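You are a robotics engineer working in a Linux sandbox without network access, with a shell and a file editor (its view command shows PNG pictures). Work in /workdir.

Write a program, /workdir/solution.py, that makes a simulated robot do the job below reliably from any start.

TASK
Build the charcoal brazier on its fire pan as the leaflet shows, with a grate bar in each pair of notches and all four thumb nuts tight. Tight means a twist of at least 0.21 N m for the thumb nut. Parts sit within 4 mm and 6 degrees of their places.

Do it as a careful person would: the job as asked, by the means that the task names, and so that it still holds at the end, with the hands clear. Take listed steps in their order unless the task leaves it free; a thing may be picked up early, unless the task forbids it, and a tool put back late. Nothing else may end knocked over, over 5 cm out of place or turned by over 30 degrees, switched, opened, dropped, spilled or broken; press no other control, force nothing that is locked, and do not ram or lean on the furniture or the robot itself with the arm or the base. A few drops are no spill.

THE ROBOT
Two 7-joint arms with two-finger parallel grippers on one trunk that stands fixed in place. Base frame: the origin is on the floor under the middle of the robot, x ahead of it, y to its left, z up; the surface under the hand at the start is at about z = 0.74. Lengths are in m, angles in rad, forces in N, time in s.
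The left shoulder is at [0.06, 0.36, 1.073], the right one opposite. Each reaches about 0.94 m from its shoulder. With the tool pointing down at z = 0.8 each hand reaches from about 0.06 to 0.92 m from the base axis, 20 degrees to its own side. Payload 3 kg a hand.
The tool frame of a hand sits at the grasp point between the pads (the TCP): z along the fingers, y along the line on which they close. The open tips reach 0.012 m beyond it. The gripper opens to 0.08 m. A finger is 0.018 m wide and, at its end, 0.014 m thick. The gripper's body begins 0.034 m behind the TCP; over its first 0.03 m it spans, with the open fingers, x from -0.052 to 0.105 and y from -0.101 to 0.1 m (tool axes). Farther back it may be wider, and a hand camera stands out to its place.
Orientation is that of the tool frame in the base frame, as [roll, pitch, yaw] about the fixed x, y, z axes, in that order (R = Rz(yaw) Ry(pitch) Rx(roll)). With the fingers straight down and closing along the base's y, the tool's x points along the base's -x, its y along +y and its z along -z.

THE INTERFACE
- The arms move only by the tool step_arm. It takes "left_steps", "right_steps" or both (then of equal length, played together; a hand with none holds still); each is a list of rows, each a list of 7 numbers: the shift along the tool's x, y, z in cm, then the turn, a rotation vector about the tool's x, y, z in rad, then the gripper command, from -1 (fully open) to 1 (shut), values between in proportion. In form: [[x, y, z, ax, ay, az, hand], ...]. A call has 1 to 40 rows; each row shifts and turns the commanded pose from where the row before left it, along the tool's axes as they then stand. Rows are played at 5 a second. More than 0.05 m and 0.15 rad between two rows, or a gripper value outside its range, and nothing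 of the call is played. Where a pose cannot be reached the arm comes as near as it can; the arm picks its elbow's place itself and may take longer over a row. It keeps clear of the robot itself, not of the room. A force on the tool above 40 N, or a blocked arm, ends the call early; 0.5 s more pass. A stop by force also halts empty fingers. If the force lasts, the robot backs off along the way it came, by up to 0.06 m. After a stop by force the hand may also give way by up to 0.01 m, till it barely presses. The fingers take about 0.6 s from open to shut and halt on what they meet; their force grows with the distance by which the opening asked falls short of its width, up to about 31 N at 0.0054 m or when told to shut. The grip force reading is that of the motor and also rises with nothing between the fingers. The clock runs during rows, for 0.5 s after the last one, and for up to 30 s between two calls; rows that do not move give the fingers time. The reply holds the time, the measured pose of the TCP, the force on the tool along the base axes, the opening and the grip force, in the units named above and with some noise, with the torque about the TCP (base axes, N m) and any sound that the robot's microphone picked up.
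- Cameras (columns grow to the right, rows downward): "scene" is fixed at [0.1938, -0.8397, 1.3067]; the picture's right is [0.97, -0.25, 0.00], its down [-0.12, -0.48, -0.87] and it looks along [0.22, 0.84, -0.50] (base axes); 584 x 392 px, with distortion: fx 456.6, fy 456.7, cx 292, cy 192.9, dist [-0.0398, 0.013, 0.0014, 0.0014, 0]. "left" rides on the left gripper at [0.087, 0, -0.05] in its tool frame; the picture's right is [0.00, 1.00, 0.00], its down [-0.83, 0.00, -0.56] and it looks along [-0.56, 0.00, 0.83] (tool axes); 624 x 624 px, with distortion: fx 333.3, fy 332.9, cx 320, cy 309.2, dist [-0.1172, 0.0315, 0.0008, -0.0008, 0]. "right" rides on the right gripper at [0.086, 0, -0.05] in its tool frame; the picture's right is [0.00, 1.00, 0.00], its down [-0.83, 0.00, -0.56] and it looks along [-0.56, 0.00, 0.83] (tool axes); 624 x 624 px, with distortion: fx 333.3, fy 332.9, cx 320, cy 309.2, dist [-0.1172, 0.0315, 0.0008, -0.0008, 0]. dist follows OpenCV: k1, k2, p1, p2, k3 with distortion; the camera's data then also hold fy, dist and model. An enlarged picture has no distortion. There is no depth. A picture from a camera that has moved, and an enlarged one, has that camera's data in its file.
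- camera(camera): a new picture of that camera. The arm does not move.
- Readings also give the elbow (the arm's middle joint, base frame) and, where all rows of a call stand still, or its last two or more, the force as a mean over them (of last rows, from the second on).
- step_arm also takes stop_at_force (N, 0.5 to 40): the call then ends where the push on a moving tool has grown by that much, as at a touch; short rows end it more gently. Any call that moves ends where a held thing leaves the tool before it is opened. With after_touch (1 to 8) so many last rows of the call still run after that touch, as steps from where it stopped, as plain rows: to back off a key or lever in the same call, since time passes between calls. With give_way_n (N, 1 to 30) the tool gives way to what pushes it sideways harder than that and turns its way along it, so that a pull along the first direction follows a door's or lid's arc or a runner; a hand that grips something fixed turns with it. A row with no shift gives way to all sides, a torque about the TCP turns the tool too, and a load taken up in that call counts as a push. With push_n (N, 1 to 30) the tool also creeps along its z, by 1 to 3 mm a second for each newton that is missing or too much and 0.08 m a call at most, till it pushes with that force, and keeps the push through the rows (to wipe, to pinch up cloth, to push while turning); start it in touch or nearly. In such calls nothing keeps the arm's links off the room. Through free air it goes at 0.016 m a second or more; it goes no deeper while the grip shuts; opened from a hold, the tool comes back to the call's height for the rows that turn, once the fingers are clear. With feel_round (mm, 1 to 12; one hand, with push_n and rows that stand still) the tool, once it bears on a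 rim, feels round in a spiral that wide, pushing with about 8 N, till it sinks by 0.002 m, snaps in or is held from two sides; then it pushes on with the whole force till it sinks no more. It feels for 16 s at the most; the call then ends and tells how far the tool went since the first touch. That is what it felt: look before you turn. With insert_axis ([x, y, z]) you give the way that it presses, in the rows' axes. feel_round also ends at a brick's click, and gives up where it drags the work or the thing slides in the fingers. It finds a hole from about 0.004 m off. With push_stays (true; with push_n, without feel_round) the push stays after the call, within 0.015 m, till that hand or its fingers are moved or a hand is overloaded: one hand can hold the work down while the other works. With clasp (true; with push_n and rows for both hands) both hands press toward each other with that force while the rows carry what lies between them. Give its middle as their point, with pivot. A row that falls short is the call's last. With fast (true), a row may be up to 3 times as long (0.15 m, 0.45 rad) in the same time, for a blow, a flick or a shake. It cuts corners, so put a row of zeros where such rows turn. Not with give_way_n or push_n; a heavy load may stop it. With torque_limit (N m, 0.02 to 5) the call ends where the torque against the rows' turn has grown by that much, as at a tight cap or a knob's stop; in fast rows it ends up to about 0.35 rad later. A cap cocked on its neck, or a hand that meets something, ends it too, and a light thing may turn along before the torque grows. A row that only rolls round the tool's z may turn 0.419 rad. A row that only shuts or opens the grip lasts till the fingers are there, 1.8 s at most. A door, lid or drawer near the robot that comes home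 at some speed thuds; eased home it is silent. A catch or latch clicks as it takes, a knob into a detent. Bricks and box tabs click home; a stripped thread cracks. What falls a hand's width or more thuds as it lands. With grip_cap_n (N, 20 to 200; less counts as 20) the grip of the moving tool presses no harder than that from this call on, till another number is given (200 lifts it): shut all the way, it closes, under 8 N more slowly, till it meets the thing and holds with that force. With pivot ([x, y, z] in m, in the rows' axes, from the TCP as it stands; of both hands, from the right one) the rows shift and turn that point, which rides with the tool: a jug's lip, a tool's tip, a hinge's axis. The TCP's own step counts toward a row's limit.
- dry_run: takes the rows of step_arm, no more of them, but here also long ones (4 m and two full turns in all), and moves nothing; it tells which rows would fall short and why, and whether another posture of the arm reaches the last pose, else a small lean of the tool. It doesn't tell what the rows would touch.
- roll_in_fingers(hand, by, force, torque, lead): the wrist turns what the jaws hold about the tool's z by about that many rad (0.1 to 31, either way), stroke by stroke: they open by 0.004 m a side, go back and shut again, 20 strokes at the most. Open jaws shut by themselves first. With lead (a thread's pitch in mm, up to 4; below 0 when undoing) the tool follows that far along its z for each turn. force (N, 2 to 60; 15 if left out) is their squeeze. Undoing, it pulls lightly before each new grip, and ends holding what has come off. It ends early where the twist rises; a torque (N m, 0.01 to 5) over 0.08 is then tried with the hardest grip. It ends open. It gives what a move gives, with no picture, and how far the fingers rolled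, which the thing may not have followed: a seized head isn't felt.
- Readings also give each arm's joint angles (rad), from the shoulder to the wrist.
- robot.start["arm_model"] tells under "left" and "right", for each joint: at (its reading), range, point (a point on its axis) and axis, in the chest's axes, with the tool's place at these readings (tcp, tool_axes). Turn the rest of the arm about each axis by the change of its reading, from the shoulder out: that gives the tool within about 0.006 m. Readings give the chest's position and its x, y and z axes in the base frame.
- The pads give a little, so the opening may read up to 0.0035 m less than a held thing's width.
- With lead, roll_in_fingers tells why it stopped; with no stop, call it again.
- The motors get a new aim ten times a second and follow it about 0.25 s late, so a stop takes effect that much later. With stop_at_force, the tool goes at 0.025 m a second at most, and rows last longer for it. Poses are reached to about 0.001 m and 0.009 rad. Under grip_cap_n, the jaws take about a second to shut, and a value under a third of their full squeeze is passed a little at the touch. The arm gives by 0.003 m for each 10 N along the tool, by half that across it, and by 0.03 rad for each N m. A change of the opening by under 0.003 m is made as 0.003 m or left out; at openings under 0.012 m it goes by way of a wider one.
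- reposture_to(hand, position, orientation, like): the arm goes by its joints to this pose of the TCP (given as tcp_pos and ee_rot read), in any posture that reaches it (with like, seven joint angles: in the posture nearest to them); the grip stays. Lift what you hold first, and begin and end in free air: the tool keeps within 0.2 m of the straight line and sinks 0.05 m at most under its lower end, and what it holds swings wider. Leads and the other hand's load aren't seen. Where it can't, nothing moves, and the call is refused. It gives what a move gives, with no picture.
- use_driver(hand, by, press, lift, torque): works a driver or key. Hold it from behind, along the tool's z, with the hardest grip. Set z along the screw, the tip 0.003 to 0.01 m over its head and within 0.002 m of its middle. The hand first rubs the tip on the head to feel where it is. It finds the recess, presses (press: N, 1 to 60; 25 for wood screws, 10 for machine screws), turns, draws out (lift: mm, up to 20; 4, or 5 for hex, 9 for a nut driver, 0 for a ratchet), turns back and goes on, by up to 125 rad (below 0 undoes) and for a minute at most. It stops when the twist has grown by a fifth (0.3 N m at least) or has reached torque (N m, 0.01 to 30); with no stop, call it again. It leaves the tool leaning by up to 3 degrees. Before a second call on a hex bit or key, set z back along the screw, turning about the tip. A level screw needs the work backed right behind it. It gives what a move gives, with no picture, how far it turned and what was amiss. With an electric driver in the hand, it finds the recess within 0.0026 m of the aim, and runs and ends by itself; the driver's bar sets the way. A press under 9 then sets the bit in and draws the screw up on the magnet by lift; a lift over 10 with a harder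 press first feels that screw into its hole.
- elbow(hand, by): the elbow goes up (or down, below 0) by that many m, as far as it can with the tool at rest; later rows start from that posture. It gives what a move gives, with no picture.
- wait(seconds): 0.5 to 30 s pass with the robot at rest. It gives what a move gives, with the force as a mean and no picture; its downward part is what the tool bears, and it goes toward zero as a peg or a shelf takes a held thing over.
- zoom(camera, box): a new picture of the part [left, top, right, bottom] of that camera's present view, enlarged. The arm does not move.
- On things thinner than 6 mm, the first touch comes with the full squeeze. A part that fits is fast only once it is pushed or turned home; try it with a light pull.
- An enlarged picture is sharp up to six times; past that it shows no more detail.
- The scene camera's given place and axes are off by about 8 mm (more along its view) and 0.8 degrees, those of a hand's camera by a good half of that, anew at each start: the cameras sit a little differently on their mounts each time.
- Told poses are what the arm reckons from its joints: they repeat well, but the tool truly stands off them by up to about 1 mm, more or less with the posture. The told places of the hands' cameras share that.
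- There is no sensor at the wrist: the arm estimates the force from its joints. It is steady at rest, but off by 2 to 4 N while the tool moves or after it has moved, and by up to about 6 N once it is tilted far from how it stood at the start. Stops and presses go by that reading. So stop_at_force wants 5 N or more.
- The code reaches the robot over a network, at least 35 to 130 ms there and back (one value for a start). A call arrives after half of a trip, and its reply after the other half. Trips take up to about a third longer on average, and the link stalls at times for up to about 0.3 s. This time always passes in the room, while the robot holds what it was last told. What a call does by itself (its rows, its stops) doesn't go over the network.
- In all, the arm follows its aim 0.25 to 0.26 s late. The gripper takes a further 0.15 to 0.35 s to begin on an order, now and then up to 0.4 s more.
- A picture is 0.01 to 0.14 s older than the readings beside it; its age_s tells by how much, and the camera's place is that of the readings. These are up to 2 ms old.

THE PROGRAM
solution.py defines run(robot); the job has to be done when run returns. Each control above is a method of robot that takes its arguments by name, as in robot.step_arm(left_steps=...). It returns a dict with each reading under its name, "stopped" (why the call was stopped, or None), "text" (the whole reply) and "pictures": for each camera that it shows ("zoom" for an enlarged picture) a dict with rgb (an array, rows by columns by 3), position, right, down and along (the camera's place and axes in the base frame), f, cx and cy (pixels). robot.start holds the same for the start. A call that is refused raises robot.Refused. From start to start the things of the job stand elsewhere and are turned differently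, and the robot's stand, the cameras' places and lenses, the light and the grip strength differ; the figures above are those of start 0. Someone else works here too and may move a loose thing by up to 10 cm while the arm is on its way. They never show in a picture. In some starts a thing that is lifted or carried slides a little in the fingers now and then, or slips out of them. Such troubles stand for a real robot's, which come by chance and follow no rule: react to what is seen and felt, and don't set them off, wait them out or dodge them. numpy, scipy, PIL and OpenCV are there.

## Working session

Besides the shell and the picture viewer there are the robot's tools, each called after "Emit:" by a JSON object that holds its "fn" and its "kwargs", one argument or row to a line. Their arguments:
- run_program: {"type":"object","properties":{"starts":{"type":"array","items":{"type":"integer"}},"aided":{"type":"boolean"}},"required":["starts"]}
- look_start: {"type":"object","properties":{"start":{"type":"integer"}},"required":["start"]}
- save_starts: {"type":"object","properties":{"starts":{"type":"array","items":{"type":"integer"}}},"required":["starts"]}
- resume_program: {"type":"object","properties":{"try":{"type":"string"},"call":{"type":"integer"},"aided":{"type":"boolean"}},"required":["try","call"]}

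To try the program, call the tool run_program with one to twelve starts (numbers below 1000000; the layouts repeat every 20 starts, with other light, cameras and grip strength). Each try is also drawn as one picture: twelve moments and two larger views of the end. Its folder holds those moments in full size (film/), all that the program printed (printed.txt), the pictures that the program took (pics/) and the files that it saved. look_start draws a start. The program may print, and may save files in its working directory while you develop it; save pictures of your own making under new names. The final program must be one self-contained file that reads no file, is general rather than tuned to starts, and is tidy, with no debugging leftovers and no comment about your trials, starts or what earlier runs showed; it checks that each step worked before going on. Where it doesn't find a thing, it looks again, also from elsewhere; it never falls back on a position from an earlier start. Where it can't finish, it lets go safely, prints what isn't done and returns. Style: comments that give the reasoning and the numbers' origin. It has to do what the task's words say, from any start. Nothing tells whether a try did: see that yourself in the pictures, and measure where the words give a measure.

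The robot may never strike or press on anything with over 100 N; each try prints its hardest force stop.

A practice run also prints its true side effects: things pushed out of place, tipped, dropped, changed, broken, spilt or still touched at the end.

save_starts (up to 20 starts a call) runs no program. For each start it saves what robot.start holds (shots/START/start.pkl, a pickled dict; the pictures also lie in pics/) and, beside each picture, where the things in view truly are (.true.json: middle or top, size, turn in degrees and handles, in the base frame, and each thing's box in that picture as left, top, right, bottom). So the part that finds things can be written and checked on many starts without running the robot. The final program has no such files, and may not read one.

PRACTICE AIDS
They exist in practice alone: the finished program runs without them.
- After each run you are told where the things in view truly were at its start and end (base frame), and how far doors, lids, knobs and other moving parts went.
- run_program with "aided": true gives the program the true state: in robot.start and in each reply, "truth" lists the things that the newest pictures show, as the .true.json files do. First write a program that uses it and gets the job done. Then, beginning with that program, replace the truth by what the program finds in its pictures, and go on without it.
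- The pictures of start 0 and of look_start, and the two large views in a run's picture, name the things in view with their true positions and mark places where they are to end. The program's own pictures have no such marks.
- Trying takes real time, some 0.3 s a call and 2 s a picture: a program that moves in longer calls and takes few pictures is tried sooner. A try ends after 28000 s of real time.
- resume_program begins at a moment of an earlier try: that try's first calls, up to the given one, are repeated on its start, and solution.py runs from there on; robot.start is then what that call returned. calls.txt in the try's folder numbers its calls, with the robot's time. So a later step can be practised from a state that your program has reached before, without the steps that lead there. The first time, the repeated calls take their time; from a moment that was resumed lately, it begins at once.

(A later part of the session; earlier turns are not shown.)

```bash
cd /workdir; cat src/b_vision.py src/c_arm.py
```

```text
# ---------------------------------------------------------------- seeing

def edge_field(rgb, blur):
    """The direction of the edges in a picture as (cos, sin) of the doubled angle. Taken from
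    the logarithm of the colours and saturating at a step of some 10 %, it is nearly the same
    in sun and shade, and it averages to zero over grain."""
    image = np.log(cv2.GaussianBlur(rgb.astype(np.float32), (0, 0), blur) + 20)
    gx, gy = cv2.Sobel(image, -1, 1, 0) / 8, cv2.Sobel(image, -1, 0, 1) / 8
    xx, yy, xy = (gx * gx).sum(2), (gy * gy).sum(2), (gx * gy).sum(2)
    return np.dstack([xx - yy, 2 * xy]) / (xx + yy + (0.04 / max(blur, 1)) ** 2)[..., None]


def doubled(tangents):
    """What edge_field shows on an edge that runs along these directions of the picture."""
    u, v = tangents[..., 0], tangents[..., 1]
    return np.stack([v * v - u * u, -2 * u * v], -1) / (u * u + v * v + 1e-12)[..., None]


def sample(image, uv):
    uv = np.clip(uv, -9, 9999).astype(np.float32)
    return cv2.remap(image, uv[..., 0], uv[..., 1], cv2.INTER_LINEAR, borderMode=cv2.BORDER_REPLICATE)


class View:
    """A picture of a hand's camera, with where the camera truly was."""

    def __init__(self, picture, arm):
        self.rgb, self.arm = picture["rgb"], arm
        self.f = np.array([picture["f"], picture.get("fy", picture["f"])])
        self.centre = np.array([picture["cx"], picture["cy"]])
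        self.dist = picture.get("dist")
        self.told = np.eye(4)
        axes = np.array([picture[key] for key in ("right", "down", "along")]).T
        self.told[:3, :3], self.told[:3, 3] = Rotation.from_matrix(axes).as_matrix(), picture["position"]
        self.told_hand, self.joint_axes, self.opening = arm.told, arm.joint_axes(), arm.opening
        self.fields = {}
        self.correct(arm.errors)

    def correct(self, errors):
        """Apply a calibration: six errors of the camera's mount, then those of the arm."""
        arm_error = nudge(errors[6:] @ self.joint_axes)
        self.T, self.hand = arm_error @ self.told @ nudge(errors[:6]), arm_error @ self.told_hand
        self.eye = self.T[:3, 3]

    def project(self, points):
        local = (points - self.eye) @ self.T[:3, :3]
        depth = np.maximum(local[..., 2], 1e-3)
        x, y = np.clip(local[..., 0] / depth, -2, 2), np.clip(local[..., 1] / depth, -2, 2)
        if self.dist is not None:
            k1, k2, p1, p2, k3 = self.dist
            r2 = x * x + y * y
            k = 1 + r2 * (k1 + r2 * (k2 + r2 * k3))
            x, y = (x * k + 2 * p1 * x * y + p2 * (r2 + 2 * x * x),
                    y * k + p1 * (r2 + 2 * y * y) + 2 * p2 * x * y)
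        return np.stack([x, y], -1) * self.f + self.centre

    def scale(self, points):
        """Pixels to the metre at these points."""
        return self.f[0] / np.maximum((points - self.eye) @ self.T[:3, 2], 1e-3)

    def shows(self, points, screens=()):
        """Which points lie in the picture, hidden neither by the hand nor by the screens."""
        uv = self.project(points)
        seen = np.all((uv > 4) & (uv < np.array(self.rgb.shape[1::-1]) - 5), axis=-1)
        back = inv(self.hand)
        local, eye = apply(back, points), apply(back, self.eye)
        for bounds in hand_boxes(self.opening)[:7]:
            seen &= ~box_hides(local, eye, bounds + [[-MM], [MM]])
        for thing in screens:
            seen &= ~thing.hides(points, self.eye)
        return seen

    def field(self, blur):
        blur = 2 ** (round(2 * np.log2(max(blur, 0.7))) / 2)
        if blur not in self.fields:
            self.fields[blur] = edge_field(self.rgb, blur)
        return self.fields[blur]

    def edges_of(self, shape, T, screens=()):
        """The edge samples of a thing that this picture should show, in the thing's frame."""
        edges = shape.seen_from(apply(inv(T), self.eye))
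        return edges[self.shows(apply(T, edges[:, :3]), screens)]

    def trace(self, edges, poses):
        """Where edge samples fall in the picture, and their directions there, for a stack of poses."""
        R, p = np.swapaxes(poses[..., :3, :3], -1, -2), poses[..., None, :3, 3]
        points = edges[:, :3] @ R + p
        uv = self.project(points)
        return uv, self.project(points + edges[:, 3:] @ R * 1e-4) - uv

    def agreement(self, edges, poses, blur):
        """For each pose and sample: 1 where the picture has an edge that way, about 0 by chance."""
        uv, along = self.trace(edges, poses)
        field = self.field(blur * np.median(self.scale(apply(poses[0], edges[:, :3]))))
        return (sample(field, uv) * doubled(along)).sum(-1)

    def nearest_edges(self, edges, T, reach):
        """For each sample the strongest edge within reach across it: its pixel, normal and weight."""
        uv, along = self.trace(edges, T)
        normal = along[:, ::-1] * [1, -1] / (np.linalg.norm(along, axis=1)[:, None] + 1e-12)
        span = np.maximum(reach * self.scale(apply(T, edges[:, :3])), 1.5)
        steps = np.linspace(-1.2, 1.2, 25)
        image = np.log(cv2.GaussianBlur(self.rgb.astype(np.float32), (0, 0), max(0.7, np.median(span) / 8)) + 20)
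        profile = sample(image, uv[:, None] + normal[:, None] * (span[:, None] * steps)[..., None])
        slope = np.linalg.norm(profile[:, 2:] - profile[:, :-2], axis=2)
        best = (np.sqrt(slope) * np.exp(-0.5 * steps[1:-1] ** 2)).argmax(1).clip(2, 20)
        around = best[:, None] + np.arange(-2, 3)
        peak = np.take_along_axis(slope, around, 1) ** 2 + 1e-12
        offset = (peak * steps[1:-1][around]).sum(1) / peak.sum(1) * span
        return uv + normal * offset[:, None], normal, np.minimum(np.sqrt(peak.sum(1)) / 0.08, 1)


def fit(views, shape, T, freedom, screens=(), about=None, step=MM):
    """Fit a thing's edges to pictures. freedom gives how far it may be off in each of x, y, z
    and the turns about them, in the frame about (its own, if none is given). A grid search
    with that step finds the place, least squares on the edges refines it. Returns the pose
    and how well its edges agree with the pictures, from about 0 to 1."""
    about = T if about is None else about
    inside, freedom = inv(about) @ T, np.array(freedom, float)
    free = np.flatnonzero(freedom)
    lever = np.linalg.norm(apply(inside, shape.edges[:, :3]), axis=1).mean()
    unit = np.r_[np.ones(3), np.full(3, 1 / lever)]

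    def posed(x):
        full = np.zeros(np.shape(x)[:-1] + (6,))
        full[..., free] = x * unit[free]
        return about @ nudge(full) @ inside

    def visible(at):
        pairs = [(view, view.edges_of(shape, at, screens)) for view in views]
        return [(view, edges) for view, edges in pairs if len(edges) >= 3]

    x, span = np.zeros(len(free)), freedom[free] / unit[free]
    while True:
        # Where the grid would be too large, a coarser one is searched first.
        coarse = max(step, (np.prod(2 * span + step) / 6000) ** (1 / len(free)))
        counts = np.ceil(span / coarse)
        grid = x + np.array(list(itertools.product(*[np.arange(-n, n + 1) for n in counts]))) * coarse
        pairs = visible(posed(x))
        if not pairs:
            return T, 0.0
        poses = posed(grid)
        thin = 1 + sum(len(edges) for _, edges in pairs) // 250
        x = grid[sum(view.agreement(edges[::thin], poses, coarse / 2).sum(1) for view, edges in pairs).argmax()]
        if coarse <= step:
            break
        span = np.minimum(span, 2 * coarse)

    for reach in (1.5 * step, step, 0.6 * step):
        at = posed(x)
        found = [(view, edges, *view.nearest_edges(edges, at, reach), view.scale(apply(at, edges[:, :3])))
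                 for view, edges in visible(at)]

        def misfit(trial, start=x, found=found):
            trial_pose = posed(trial)
            rows = [((view.project(apply(trial_pose, edges[:, :3])) - pixel) * normal).sum(1) * weight / scale
                    for view, edges, pixel, normal, weight, scale in found]
            return np.concatenate(rows + [0.2 * (trial - start)]) / reach

        x = least_squares(misfit, x, loss="cauchy", f_scale=0.25, x_scale=MM, max_nfev=12).x
    return posed(x), score(views, shape, posed(x), screens, step / 3)


def score(views, shape, T, screens=(), blur=MM / 3):
    """How well the pictures agree with a thing at that pose, from about 0 to 1."""
    pairs = [(view, view.edges_of(shape, T, screens)) for view in views]
    marks = [view.agreement(edges, T[None], blur)[0] for view, edges in pairs if len(edges) >= 3]
    return float(np.concatenate(marks).mean()) if marks else 0.0


class Plan:
    """Pictures rectified onto a level plane and merged. Edges that truly lie at that height
    fall together, all others fade."""

    def __init__(self, views, z, low, high, pixel):
        self.low, self.pixel = np.array(low, float), pixel
        xs, ys = np.arange(low[0], high[0], pixel), np.arange(low[1], high[1], pixel)
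        points = np.dstack(np.meshgrid(xs, ys) + (np.full((len(ys), len(xs)), z),))
        self.field, total = np.zeros(points.shape[:2] + (2,), np.float32), np.full(points.shape[:2], 1e-3, np.float32)
        for view in views:
            sparse = points[::4, ::4]
            rays = sparse - view.eye
            # Steep, near views show the most.
            weight = view.shows(sparse) * (rays[..., 2] / np.linalg.norm(rays, axis=2)) ** 4
            weight = cv2.resize(cv2.erode(weight.astype(np.float32), np.ones((3, 3))), points.shape[1::-1])
            blur = max(0.01, 0.4 * pixel * view.f[0] / (view.eye[2] - z) - 0.4)
            flat = sample(cv2.GaussianBlur(view.rgb, (0, 0), blur), view.project(points))
            self.field += edge_field(flat, 0.7) * weight[..., None]
            total += weight
        self.field /= total[..., None]

    def matches(self, edges, yaws, count, spacing):
        """The best places for a level outline, as (x, y, yaw), no two within spacing."""
        best, best_yaw = np.full(self.field.shape[:2], -1.0), np.zeros(self.field.shape[:2])
        for yaw in yaws:
            R = pose(yaw=yaw)[:2, :2]
            spots = edges[:, :2] @ R.T / self.pixel
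            middle = np.ceil(np.abs(spots).max(0)).astype(int) + 1
            corner, rest = np.floor(spots).astype(int) + middle, spots % 1
            kernel = np.zeros((*(2 * middle[::-1] + 1), 2), np.float32)
            for du, dv in itertools.product((0, 1), repeat=2):
                share = np.abs(1 - du - rest[:, 0]) * np.abs(1 - dv - rest[:, 1]) / len(edges)
                np.add.at(kernel, (corner[:, 1] + dv, corner[:, 0] + du), doubled(edges[:, 3:5] @ R.T) * share[:, None])
            match = sum(cv2.filter2D(self.field[..., i], -1, kernel[..., i], borderType=cv2.BORDER_CONSTANT) for i in (0, 1))
            best_yaw[match > best] = yaw
            best = np.maximum(best, match)
        places = []
        for _ in range(count):
            v, u = np.unravel_index(best.argmax(), best.shape)
            places.append((*(self.low + np.array([u, v]) * self.pixel), best_yaw[v, u]))
            spread = pose(yaw=best_yaw[v, u])[:2, :2] @ (np.array([[1, 1, -1, -1], [1, -1, -1, 1]]) * np.array(spacing)[:, None])
            cv2.fillConvexPoly(best, np.round(spread.T / self.pixel + [u, v]).astype(np.int32), -1.0)
        return places


# ---------------------------------------------------------------- moving

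OVER = np.diag([-1.0, 1.0, -1.0])  # from the tool's axes to the hand's and back
OPEN = 0.08
CRUISE = 1.1  # at this height the hand and what it holds pass over everything, the leaflet included
CAMERA = pose(-0.087, 0, 0.05)  # the camera's place on the hand


class Arm:
    """One arm. Its poses are the hand's true ones, as far as the calibration tells them."""

    def __init__(self, robot, side):
        self.robot, self.side = robot, side
        self.sign = 1 if side == "left" else -1
        self.model = robot.start["arm_model"][side]
        self.chest = np.array(robot.start["chest position"])
        self.shoulder = self.chest + self.model["point"][0]
        self.errors = np.zeros(14)
        self.held = None  # the thing in the fingers, with its pose in the hand's frame
        self.gripped = 0.0  # the opening when it was taken
        self.read(robot.start)
        self.asked = min(self.opening, OPEN)

    def read(self, reply):
        self.told = np.eye(4)
        self.told[:3, :3] = Rotation.from_euler("xyz", reply[self.side + "_ee_rot"]).as_matrix() @ OVER
        self.told[:3, 3] = reply[self.side + "_tcp_pos"]
        self.joints = np.array(reply[self.side + "_joint angles"])
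        self.opening = reply[self.side + "_width"]
        self.force = np.array(reply[self.side + "_contact_force"])
        self.torque = np.array(reply[self.side + "_ft_torque"])
        return reply

    def joint_axes(self):
        """For each joint, the [shift, turn] in the base frame that one radian of it gives the hand;
        last, that of the whole arm standing higher."""
        T, twists = pose(*self.chest), []
        for axis, point, turn in zip(self.model["axis"], self.model["point"], self.joints - self.model["at"]):
            direction = T[:3, :3] @ axis
            twists.append(np.r_[np.cross(apply(T, point), direction), direction])
            T = T @ pose(*point) @ nudge(np.r_[0, 0, 0, np.array(axis) * turn]) @ inv(pose(*point))
        return np.array(twists + [[0, 0, 1, 0, 0, 0]])

    @property
    def T(self):
        return nudge(self.errors[6:] @ self.joint_axes()) @ self.told

    def wrist_roll(self, T):
        """The last joint's angle from the middle of its range, roughly, for a hand that points down."""
        bearing = np.arctan2(*(T[:3, 3] - self.shoulder)[1::-1])
        return wrap(self.sign * (yaw_of(T) - bearing) - np.mean(self.model["range"][6]))

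    def radius(self, T):
        """How far out from the shoulder the wrist stands, which is 0.21 m behind the grasp point."""
        return np.linalg.norm((apply(T, [0, 0, 0.21]) - self.shoulder)[:2])

    def strain(self, T):
        """0 for the most comfortable pose, 1 at the ends of the wrist's roll and of the arm's reach."""
        return np.linalg.norm([self.wrist_roll(T) / 2.7, (self.radius(T) - 0.535) / 0.28], 4)

    def between(self, A, B, stride, swing=0.14):
        """Poses from A to B, A left out. The yaw goes the way round that the wrist allows."""
        turn = angles(B) - angles(A)
        rolled = self.sign * (self.wrist_roll(B) - self.wrist_roll(A))
        turn[0] = rolled + wrap(turn[0] - rolled)
        count = int(max(np.linalg.norm(B[:3, 3] - A[:3, 3]) / stride, np.abs(turn).sum() / swing)) + 1
        return [pose(*(A[:3, 3] + (B[:3, 3] - A[:3, 3]) * k), *(angles(A) + turn * k))
                for k in np.arange(1, count + 1) / count]

    def rows(self, targets, stride, swing=0.14, start=None):
        poses = [self.T if start is None else start]
        for target in targets:
            poses += self.between(poses[-1], target, stride, swing)
        steps = [inv(A) @ B for A, B in zip(poses, poses[1:])]
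        return [[*(OVER @ S[:3, 3] * 100), *(OVER @ Rotation.from_matrix(S[:3, :3]).as_rotvec()), self.command()]
                for S in steps]

    def command(self):
        return 1 - 2 * self.asked / OPEN

    def play(self, rows, **options):
        """Play rows; returns why they were stopped, or None."""
        for first in range(0, len(rows), 40):
            chunk = [[float(value) for value in row] for row in rows[first:first + 40]]
            reply = self.read(self.robot.step_arm(**{self.side + "_steps": chunk}, **options))
            if self.held and self.opening < self.gripped / 2:
                name, self.held = self.held.shape.name, None
                raise Trouble(f"the {name} slipped out of the fingers")
            if reply["stopped"]:
                return reply["stopped"]
        return None

    def still(self, count):
        return [[0, 0, 0, 0, 0, 0, self.command()]] * count

    def move(self, *targets, stride=0.04, start=None, **options):
        # The row at rest lets the arm catch up, so that a picture taken next fits the readings.
        stopped = self.play(self.rows(targets, stride, start=start) + self.still(1), **options)
        if stopped:
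            raise Trouble(f"the {self.side} arm was stopped: {stopped}")

    def rise(self, by, stride=0.04):
        self.move(shift(self.T, [0, 0, max(by, 0)]), stride=stride)

    def approach(self, target, heights):
        """Come down over a target in stages. The joints' friction leaves the hand some 0.5 mm off
        after each, now this way and now that, so only the mean of these errors is corrected.
        Returns the pose from which the next rows are to be reckoned."""
        start = self.T
        for count, height in enumerate(heights, 2):
            stage = shift(target, [0, 0, height])
            self.move(stage, stride=5 * MM, start=start, stop_at_force=8)
            error = inv(stage) @ self.T
            start = stage @ nudge(np.r_[error[:3, 3], Rotation.from_matrix(error[:3, :3]).as_rotvec()] / (count - 1))
        return start

    def reaches(self, *targets):
        rows = [[float(value) for value in row] for row in self.rows(targets, 0.3, 0.8)]
        return "every row is in reach" in self.robot.dry_run(**{self.side + "_steps": rows})["text"]

    def grip(self, opening):
        self.asked = opening
        return self.play(self.still(3))

    def look(self):
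        return View(self.robot.camera(camera=self.side)["pictures"][self.side], self)

    def zoom(self, view, points, margin):
        """An enlarged picture of some points and a margin round them, from a view just taken."""
        points = np.reshape(points, (-1, 3))
        size = view.rgb.shape[0]
        uv = view.project(points).clip(0, size)
        # Past six times there is no more detail.
        half = np.clip(np.ptp(uv, axis=0).max() / 2 + margin * view.scale(points).max(), size / 12, size / 2)
        middle = ((uv.min(0) + uv.max(0)) / 2).clip(half, size - half)
        frame = [int(value) for value in (*(middle - half), *(middle + half))]
        return View(self.robot.zoom(camera=self.side, box=frame)["pictures"]["zoom"], self)


def viewpoint(target, distance, yaw=0.0, tilt=0.0, lean=0.0, up=0.2):
    """The hand's pose that has the target at a distance before the camera, a little above the
    picture's middle, where the fingers do not hide it. The camera looks 0.6 rad off the tool's z."""
    turned = pose(0, 0, 0, yaw, tilt, lean)
    sight = turned[:3, :3] @ [np.sin(0.6 - up), 0, -np.cos(0.6 - up)]
    return shift(turned, np.asarray(target) - distance * sight) @ inv(CAMERA)


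def calibrate(arm, pan, sightings):
    """Solve for the errors of the arm's camera and joints, and for the pan's place, such that
    the stud tips fall on the pixels where they were seen. Returns each sighting's misfit."""
    spread = np.r_[np.full(3, 6 * MM), np.full(3, 0.01), np.full(7, 0.002), MM, 0.05, 0.05, 0.2]
    start = pan.T

    def misfit(x):
        x = x * spread
        pan.T = pose(*(start[:2, 3] + x[14:16]), TABLE_Z, yaw_of(start) + x[16])
        tips = [stud.at for stud in studs_of(pan)]
        rows = []
        for view, index, pixel in sightings:
            view.correct(x[:14])
            rows.append((view.project(tips[index]) - pixel) / view.scale(tips[index]))
        return np.array(rows)

    def cost(x):
        # A sighting is good to about 0.15 mm; one that is far off is a false match and counts little.
        rows = misfit(x) / (0.15 * MM)
        size = np.linalg.norm(rows, axis=1, keepdims=True) + 1e-9
        return np.r_[(rows / size * np.sqrt(2 * soft ** 2 * (np.hypot(1, size / soft) - 1))).ravel(), x]

    x = np.r_[arm.errors, 0, 0, 0] / spread
    for soft in (10, 1):
        x = least_squares(cost, x, max_nfev=25).x
    arm.errors = (x * spread)[:14]
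    return np.linalg.norm(misfit(x), axis=1)


def place_pan(pan, sightings):
    """The pan's pose from sightings of its studs, and how many of them agree with it. The height
    is given some play, since the told place of the camera is off by up to 1 mm."""
    def posed(x, rise=0.0):
        return pose(*(pan.at[:2] + x[:2]), TABLE_Z + rise, yaw_of(pan.T) + x[2] / 0.15)

    def misfit(x):
        tips = [stud.at for stud in studs_of(Thing(PAN, posed(x, x[3])))]
        rows = [(view.project(tips[i]) - pixel) / view.scale(tips[i]) for view, i, pixel in sightings]
        return np.r_[np.ravel(rows), 0.2 * x[3]]

    result = least_squares(misfit, np.zeros(4), loss="soft_l1", f_scale=0.2 * MM, x_scale=MM)
    return posed(result.x), np.sum(np.linalg.norm(result.fun[:-1].reshape(-1, 2), axis=1) < 0.7 * MM)
```

```bash
cd /workdir; cat src/d_find.py src/e_bench.py src/f_build.py
```

```text
# ---------------------------------------------------------------- finding things

BENCH = (0.15, -0.68), (0.92, 0.75)  # the part of the table that the arms can work on
SEEN = 0.5  # true parts score 0.6 to 0.9, chance matches up to 0.4
FAINT = 0.35  # the same limit for large outlines, which chance matches far worse


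def tint_error(views, thing):
    """How far the colour along a thing's middle line is from its kind's."""
    points = apply(thing.T, np.linspace(-0.8, 0.8, 30)[:, None] * [thing.shape.half[0], 0, 0])
    colours = [sample(view.rgb, view.project(points)[None])[0][view.shows(points)] for view in views]
    colours = np.log(np.vstack(colours) + 5.0)
    if len(colours) == 0:
        return 0.0
    return np.linalg.norm(np.median(colours[:, [0, 2]] - colours[:, [1]], axis=0) - thing.shape.tint)


def search(views, shape, stance, count, screens=(), region=BENCH):
    """The likeliest places, with their scores, of a thing that rests as stance says (its pose
    at x = y = yaw = 0). Its top outline proposes places, a fit of all its edges judges them."""
    edges = np.c_[apply(stance, shape.edges[:, :3]), shape.edges[:, 3:] @ stance[:3, :3].T]
    level = edges[np.abs(edges[:, 5]) < 0.1]
    top = np.median(level[level[:, 2] > level[:, 2].max() - 3.5 * MM, 2])
    outline = level[np.abs(level[:, 2] - top) < MM]
    half = np.abs(outline[:, :2]).max(axis=0)
    pixel = 1.5 * MM if half.max() < 0.06 else 2 * MM
    turn = 1.3 * pixel / half.max()
    period = shape.period if stance[2, 2] ** 2 > 0.9 else 2 * np.pi
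    yaws = np.arange(0, period, turn) if period else [0]
    found = []
    for x, y, yaw in Plan(views, top, *region, pixel).matches(outline, yaws, 2 * count + 3, np.maximum(half / 2, 4 * MM)):
        place = pose(x, y, 0, yaw)
        freedom = [max(2 * MM, half[0] / 15), 2 * MM, 0, 0, 0, turn if period else 0]
        T, mark = fit(views, shape, place @ stance, freedom, screens, about=place, step=1.5 * MM)
        thing = Thing(shape, T)
        if shape.tint is not None:
            # Sun and sky shift a tint by up to 0.15; a shadow on the yellow table is 0.3 off grey.
            mark -= max(0, tint_error(views, thing) - 0.15)
        found.append((mark, thing))
    kept = []
    for mark, thing in sorted(found, key=lambda pair: -pair[0]):
        if not any(thing.touches(other, 2 * MM) for _, other in kept):
            kept.append((mark, thing))
    return kept[:count]


def fit_held(views, shape, T, slide):
    """Fit a part in the fingers, given its expected pose in the hand's frame. The fingers centre it
    across to within the calibration's 1.5 mm; along them it may have slid or pivoted by slide."""
    hand = views[0].hand
    T = hand @ T
    if shape.end is None:
        T, _ = fit(views, shape, T, [slide, 1.5 * MM, slide, 0, 0, 0], about=hand, step=0.6 * MM)
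        if slide > 3 * MM:
            T, _ = fit(views, shape, T, [slide, 0, slide, 0, slide / 0.04, 0], about=hand, step=0.6 * MM)
        T, mark = fit(views, shape, T, [MM / 4, MM / 4, MM / 4, 0.005, 0.005, 0.005], about=hand, step=0.5 * MM)
        return inv(hand) @ T, mark
    # The long edges of the top tell all but the place along them. The end under the camera tells
    # that, and is fitted by itself so as not to be outvoted.
    lengthwise = shape.edges[np.abs(shape.edges[:, 3]) > 0.999]
    ridge = shape.with_edges(lengthwise[np.isclose(lengthwise[:, 2], np.median(lengthwise[lengthwise[:, 2] > 0, 2]))])
    T, _ = fit(views, ridge, T, [0, 1.5 * MM, slide, 0, 0, 0.01], about=hand, step=0.4 * MM)
    T, side_mark = fit(views, ridge, T, [0, MM / 4, slide, 0, slide / 0.05, 0.003], about=hand, step=0.3 * MM)
    T, end_mark = fit(views, shape.with_edges(shape.end), T, [slide + 2 * MM, 0, 0, 0, 0, 0], step=0.3 * MM)
    return inv(hand) @ T, min(side_mark, end_mark)


class Bench:
    """What is known to stand where."""

    def __init__(self):
        self.pan = self.leaflet = self.rack = None
        self.loose = []
        self.built = []  # with their poses in the pan's frame
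        self.slots = list(SLOTS)  # those whose plate is not built in yet

    def brazier(self):
        return [self.pan] + studs_of(self.pan) + [Thing(part.shape, self.pan.T @ part.T) for part in self.built]

    def things(self, but=None):
        others = [self.leaflet, self.rack] + self.loose
        return self.brazier() + [thing for thing in others if thing not in (None, but)]

    def missing(self, shape):
        return sum(place.shape is shape for place in PLACES) - sum(part.shape is shape for part in self.built)

    def update(self, views):
        """Find everything but the pan in pictures of the whole table."""
        screens = self.brazier()
        # The leaflet is read from the robot's side, so it stands somewhere behind the pan.
        foot = pose(self.pan.at[0] + 0.25, self.pan.at[1], TABLE_Z)
        T, mark = fit(views, LEAFLET, foot @ LEAFLET_STANCE, [0.12, 0.22, 0, 0, 0, 0.4], about=foot, step=3 * MM)
        if mark > FAINT:
            self.leaflet = Thing(LEAFLET, T)
        self.loose = []
        if self.slots:
            mark, rack = search(views, group("rack", [(RACK, np.eye(4))] + self.slots), pose(z=TABLE_Z), 1, screens)[0]
            if mark > FAINT:
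                self.rack = Thing(RACK, rack.T)
                plates = [Thing(shape, rack.T @ T) for shape, T in self.slots]
                self.loose = [plate for plate in plates if
                              score(views, plate.shape, plate.T, screens + [self.rack] + plates, MM / 2) > 0.25]
        for shape in (POST, RAIL, BAR, NUT):
            if self.missing(shape):
                found = search(views, shape, pose(z=TABLE_Z + shape.half[2]), self.missing(shape), self.things())
                self.loose += [thing for mark, thing in found if mark > SEEN]


def room(boxes, T, things):
    """The least distance between boxes at a pose and some things."""
    points = apply(inv(T), np.vstack([apply(thing.T, thing.shape.skin) for thing in things]))
    near = points[box_distance(points, np.array([np.min(boxes, axis=(0, 1)), np.max(boxes, axis=(0, 1))])) < 0.04]
    return min(box_distance(near, bounds).min(initial=0.04) for bounds in boxes)


# ---------------------------------------------------------------- building

class Handling:
    """How a kind of part is taken: its width between the fingers, the grasp point's place along
    and above its middle, and how far it travels from the first touch to its seat (all in mm)."""

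    def __init__(self, width, along, above, entry):
        self.width, self.entry, self.opening = width * MM, entry * MM, (width + 16) * MM
        self.grasp = pose(along * MM, 0, above * MM)


# Posts and plates are taken 5 mm under their tops, so that the hand stays above the stud tips;
# flat parts with the fingertips 2 mm above the table. Long parts are taken so far off their
# middle that one end lies under the camera, which can then tell where they sit in the fingers.
HANDLING = {POST: Handling(26, 0, 40, 114), WIND: Handling(2.5, -16, 38, 90), SIDE: Handling(2.5, 0, 38, 90),
            BAR: Handling(10, -35, 6, 14), RAIL: Handling(26, -14, 10, 24), NUT: Handling(26, 0, 7, 16)}


def turns(shape):
    """The turns about z after which a part looks the same; for a round one, a choice of them."""
    return [pose(yaw=yaw) for yaw in np.arange(0, 2 * np.pi - 1e-6, shape.period or np.pi / 8)]


class Builder:
    def __init__(self, robot):
        self.robot = robot
        self.arms = [Arm(robot, "left"), Arm(robot, "right")]
        self.bench = Bench()
        self.pan_for = {}  # each arm has its own idea of the pan's place, up to 1 mm from the other's
        self.arm = None

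    # ------------------------------------------------------------ getting about

    def use(self, arm):
        """Only one arm is over the table at a time; the other waits high up at its side."""
        if self.arm not in (None, arm):
            self.park(self.arm)
        self.arm = arm
        if arm in self.pan_for:
            self.bench.pan.T = self.pan_for[arm]

    def park(self, arm):
        arm.rise(CRUISE - arm.T[2, 3])
        arm.move(pose(0.38, arm.sign * 0.58, CRUISE))

    def travel(self, target, but=None):
        """Up, across and down, no higher than is needed to pass everything by 20 mm."""
        arm, things = self.arm, self.bench.things(but)
        boxes = hand_boxes(arm.opening)
        if arm.held:
            skin = apply(arm.held.T, arm.held.shape.skin)
            boxes.append(np.array([skin.min(axis=0), skin.max(axis=0)]))
        for height in np.r_[np.arange(max(arm.T[2, 3], target[2, 3]), CRUISE, 0.02), CRUISE]:
            ends = [shift(T, [0, 0, max(0, height - T[2, 3])]) for T in (arm.T, target)]
            if all(room(boxes, T, things) > 0.02 for T in arm.between(*ends, 0.03)):
                break
        arm.move(*ends, target)

    # ------------------------------------------------------------ looking round

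    def find_pan(self):
        arm = self.arm
        for x, y in ((0.45, 0.08), (0.5, -0.05), (0.5, 0.2)):
            arm.move(viewpoint((x, y, TABLE_Z), 0.48, tilt=0.2))
            views = [arm.look()]
            plan = Plan(views, TABLE_Z + 31 * MM, (0.15, -0.3), (0.8, 0.5), 3 * MM)
            x, y, yaw = plan.matches(PAN.edges, np.radians(np.arange(-90, 90, 2)), 1, (0.05, 0.05))[0]
            T, mark = fit(views, PAN, pose(x, y, TABLE_Z, yaw), [6 * MM, 6 * MM, 15 * MM, 0, 0, 0.03], step=2 * MM)
            if mark > SEEN:
                return Thing(PAN, pose(T[0, 3], T[1, 3], TABLE_Z, yaw_of(T)))
        raise Trouble("the fire pan was not found")

    def sight_stud(self, view, index, reach):
        """An enlarged picture of a stud's tip and the tip's pixel in it, or None."""
        stud = studs_of(self.bench.pan)[index]
        if not view.shows(stud.at):
            return None
        close = self.arm.zoom(view, stud.at, 0.02)
        T, mark = fit([close], STUD, stud.T, [reach, reach, 0, 0, 0, 0], self.bench.brazier()[5:], step=0.4 * MM)
        return (close, index, close.project(T[:3, 3])) if mark > 0.4 else None

    def calibrate(self):
        """Look at the stud tips from far and near and with the hand turned all ways."""
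        arm, pan, sightings = self.arm, self.bench.pan, []
        quarter = -arm.sign * np.pi / 2
        stations = [(None, yaw * quarter, tilt) for yaw, tilt in ((0, 0.35), (1, 0.35), (2, 0.35), (1, -0.1), (0, -0.1))]
        stations += [(index, yaw * quarter, 0) for index, yaw in ((0, 0), (1, 1), (3, 2), (2, 1))]
        for index, yaw, tilt in stations:
            if index is None:
                station = viewpoint(pan.at + [0, 0, STUD_TOP], 0.27, yaw, tilt)
            else:
                station = viewpoint(studs_of(pan)[index].at, 0.14, yaw, tilt, up=0.05)
            if arm.radius(station) < 0.32 or not arm.reaches(station):
                continue
            arm.move(station)
            view = arm.look()
            # The camera's given place may be 16 mm off at this range until two stations have corrected it.
            seen = [self.sight_stud(view, i, 16 * MM if len(sightings) < 8 else 8 * MM)
                    for i in (range(4) if index is None else [index])]
            sightings += filter(None, seen)
            if sightings:
                misfit = calibrate(arm, pan, sightings)
        if len(sightings) < 12 or np.median(misfit) > 0.6 * MM:
            raise Trouble(f"the {arm.side} camera could not be calibrated")
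        self.pan_for[arm] = pan.T

    def overview(self):
        """Four steep pictures that cover the arm's half of the table."""
        arm, views = self.arm, []
        arm.rise(CRUISE - arm.T[2, 3])
        for x, y in ((0.66, 0.15), (0.43, 0.15), (0.43, 0.45), (0.66, 0.45)):
            arm.move(pose(x, 0.06 + arm.sign * y, CRUISE, 0, 0.33))
            views.append(arm.look())
        return views

    def prepare(self):
        for arm in self.arms[::-1]:
            arm.move(pose(*arm.T[:2, 3], CRUISE))
            self.use(arm)
        self.bench.pan = self.find_pan()
        views = []
        for arm in self.arms:
            self.use(arm)
            self.calibrate()
            views += self.overview()
        self.bench.update(views)

    def survey(self):
        views = []
        for arm in sorted(self.arms, key=lambda arm: arm is not self.arm):
            self.use(arm)
            views += self.overview()
        self.bench.update(views)

    # ------------------------------------------------------------ choosing

    def options(self, part, place):
        """The ways to take a part and set it in its place with room for the hand: (cost, arm, part,
        its pose, the place in the pan's frame), both turned as suits the wrist."""
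        how, things = HANDLING[part.shape], self.bench.things(but=part)
        found = []
        for arm in self.arms:
            goal = min((place.T @ turn for turn in turns(part.shape)), key=lambda T: arm.strain(self.bench.pan.T @ T @ how.grasp))
            for turn in turns(part.shape):
                pick = part.T @ turn @ how.grasp
                strain = max(arm.strain(pick), arm.strain(self.bench.pan.T @ goal @ how.grasp))
                gap = room(hand_boxes(how.opening), pick, things) if strain < 1 else 0
                if gap > 3 * MM:
                    found.append((strain + 3 * MM / gap + 0.15 * (arm is not self.arm), arm, part, part.T @ turn, goal))
        return found

    def choose(self, place):
        grasp = HANDLING[place.shape].grasp
        parts = [part for part in self.bench.loose if part.shape is place.shape]
        options = sorted((option for part in parts for option in self.options(part, place)), key=lambda option: option[0])
        for _, arm, part, T, goal in options[:12]:
            self.use(arm)
            pick, seat = T @ grasp, self.bench.pan.T @ goal @ grasp
            above = [shift(T, [0, 0, 0.15]) for T in (pick, seat)]
            if arm.reaches(above[0], pick, *above, seat):
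                part.T = T
                return part, goal
        raise Trouble(f"no {place.shape.name} can be taken")

    # ------------------------------------------------------------ taking and setting

    def relocate(self, part, reach):
        """Measure a resting part again from where the hand stands."""
        view = self.arm.look()
        views = [self.arm.zoom(view, apply(part.T, part.shape.edges[:, :3]), reach)] if part.shape.half[0] < 0.05 else [view]
        place = pose(*part.at, yaw_of(part.T))
        turn = min(0.15, reach / part.shape.half[0]) if part.shape.period else 0
        T, mark = fit(views, part.shape, part.T, [reach, reach, 0, 0, 0, turn], self.bench.things(but=part), about=place)
        if mark < part.shape.seen:
            raise Trouble(f"the {part.shape.name} is no longer where it was")
        part.T = T

    def take(self, part, grasp):
        arm, how = self.arm, HANDLING[part.shape]
        arm.asked = how.opening
        self.travel(shift(part.T @ grasp, [0, 0, 0.13]))
        self.relocate(part, 8 * MM)
        arm.move(shift(part.T @ grasp, [0, 0, 0.035]))
        self.relocate(part, 3 * MM)
        arm.approach(part.T @ grasp, [0.025, 0])
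        arm.grip(0)
        # The pads give, so the opening reads up to 3.5 mm less than the width.
        if not max(how.width - 4 * MM, MM / 2) < arm.opening < how.width + 2 * MM:
            raise Trouble(f"the {part.shape.name} did not come between the fingers")
        arm.held, arm.gripped = Thing(part.shape, inv(arm.T) @ part.T), arm.opening
        self.bench.loose.remove(part)
        arm.rise(0.025, stride=0.01)

    def measure_held(self):
        """Where the part sits in the fingers."""
        arm, held = self.arm, self.arm.held
        view = arm.look()
        expected = pose(held.at[0], 0, held.at[2])
        if held.shape.end is None:
            spots = [apply(expected, held.shape.edges[:, :3])]
        else:
            top = held.at[2] + held.shape.half[2]
            spots = [apply(expected, held.shape.end[:, :3]), [[-0.03, 0, top], [0.06, 0, top]]]
        views = [arm.zoom(view, apply(view.hand, points), 8 * MM) for points in spots]
        T, mark = max((fit_held(views, held.shape, expected, slide) for slide in (2 * MM, 8 * MM)), key=lambda pair: pair[1])
        if mark < 0.3:
            raise Trouble(f"the {held.shape.name} sits askew in the fingers")
        if held.shape.end is not None and abs(T[2, 3] - expected[2, 3]) < 3 * MM and abs(angles(T)[1]) < 0.03:
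            near = apply(T, held.shape.end[:, :3]).mean(axis=0) - apply(expected, held.shape.end[:, :3]).mean(axis=0)
            T = pose(expected[0, 3] + near[0], T[1, 3], expected[2, 3], yaw_of(T))
        held.T = T

    def measure_pan(self, yaw):
        """The pan is loose, so its studs are sighted anew before each part goes in."""
        arm, pan = self.arm, self.bench.pan
        self.travel(viewpoint(pan.at + [0, 0, STUD_TOP], 0.27, yaw, up=0.28))
        view = arm.look()
        sightings = list(filter(None, (self.sight_stud(view, index, 4 * MM) for index in range(4))))
        T, agreeing = place_pan(pan, sightings) if sightings else (pan.T, 0)
        if agreeing < 3:
            raise Trouble("the fire pan is no longer where it was")
        pan.T = self.pan_for[arm] = T

    def lower(self, seat, entry, start=None):
        """Lower the hand to a seat, slowly where the part enters and where it lands. Returns how
        far above the seat it came to rest."""
        arm, rows = self.arm, []
        last = arm.T if start is None else start
        for height, stride in ((entry - 20 * MM, 1.5 * MM), (5 * MM, 4 * MM), (-3 * MM, 1.5 * MM)):
            target = shift(seat, [0, 0, max(height, -3 * MM)])
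            if target[2, 3] < last[2, 3]:
                rows += arm.rows([target], stride, start=last)
                last = target
        arm.play(rows, stop_at_force=7)
        return arm.T[2, 3] - seat[2, 3]

    def set_in(self, goal):
        arm = self.arm
        how = HANDLING[arm.held.shape]
        self.travel(shift(goal @ inv(arm.held.T), [0, 0, how.entry + 0.04]))
        self.measure_held()
        seat = goal @ inv(arm.held.T)
        start = arm.approach(seat, how.entry + np.array([28, 19, 11, 4]) * MM)
        short = self.lower(seat, how.entry, start)
        if arm.held.shape is NUT:
            return
        for _ in range(3):
            if short > 2 * MM:
                arm.play(arm.still(5), push_n=8, feel_round=2)
                short = self.lower(seat, 0)
        if short > 2 * MM:
            raise Trouble(f"the {arm.held.shape.name} stopped {short / MM:.1f} mm above its seat")
        arm.held = None
        arm.grip(how.width + 10 * MM)
        arm.rise(0.04, stride=0.02)

    def inspect(self, shape, goal):
        """Where a part that was just set truly sits, in the pan's frame."""
        arm = self.arm
        arm.asked = OPEN
        arm.rise(0.08)
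        view = arm.look()
        views = [arm.zoom(view, apply(goal, shape.edges[:, :3]), 0.01)] if shape.half[0] < 0.05 else [view]
        turn = min(0.2, 3 * MM / shape.half[0]) if shape.period else 0
        T, mark = fit(views, shape, goal, [3 * MM, 3 * MM, 4 * MM, 0, 0, turn], self.bench.brazier(), step=0.7 * MM)
        return inv(self.bench.pan.T) @ T

    def add(self, place):
        part, goal = self.choose(place)
        self.take(part, HANDLING[part.shape].grasp)
        self.measure_pan(yaw_of(self.bench.pan.T @ goal))
        goal = self.bench.pan.T @ goal
        self.set_in(goal)
        if place.shape is NUT:
            return
        self.bench.built.append(Thing(place.shape, self.inspect(place.shape, goal)))
```

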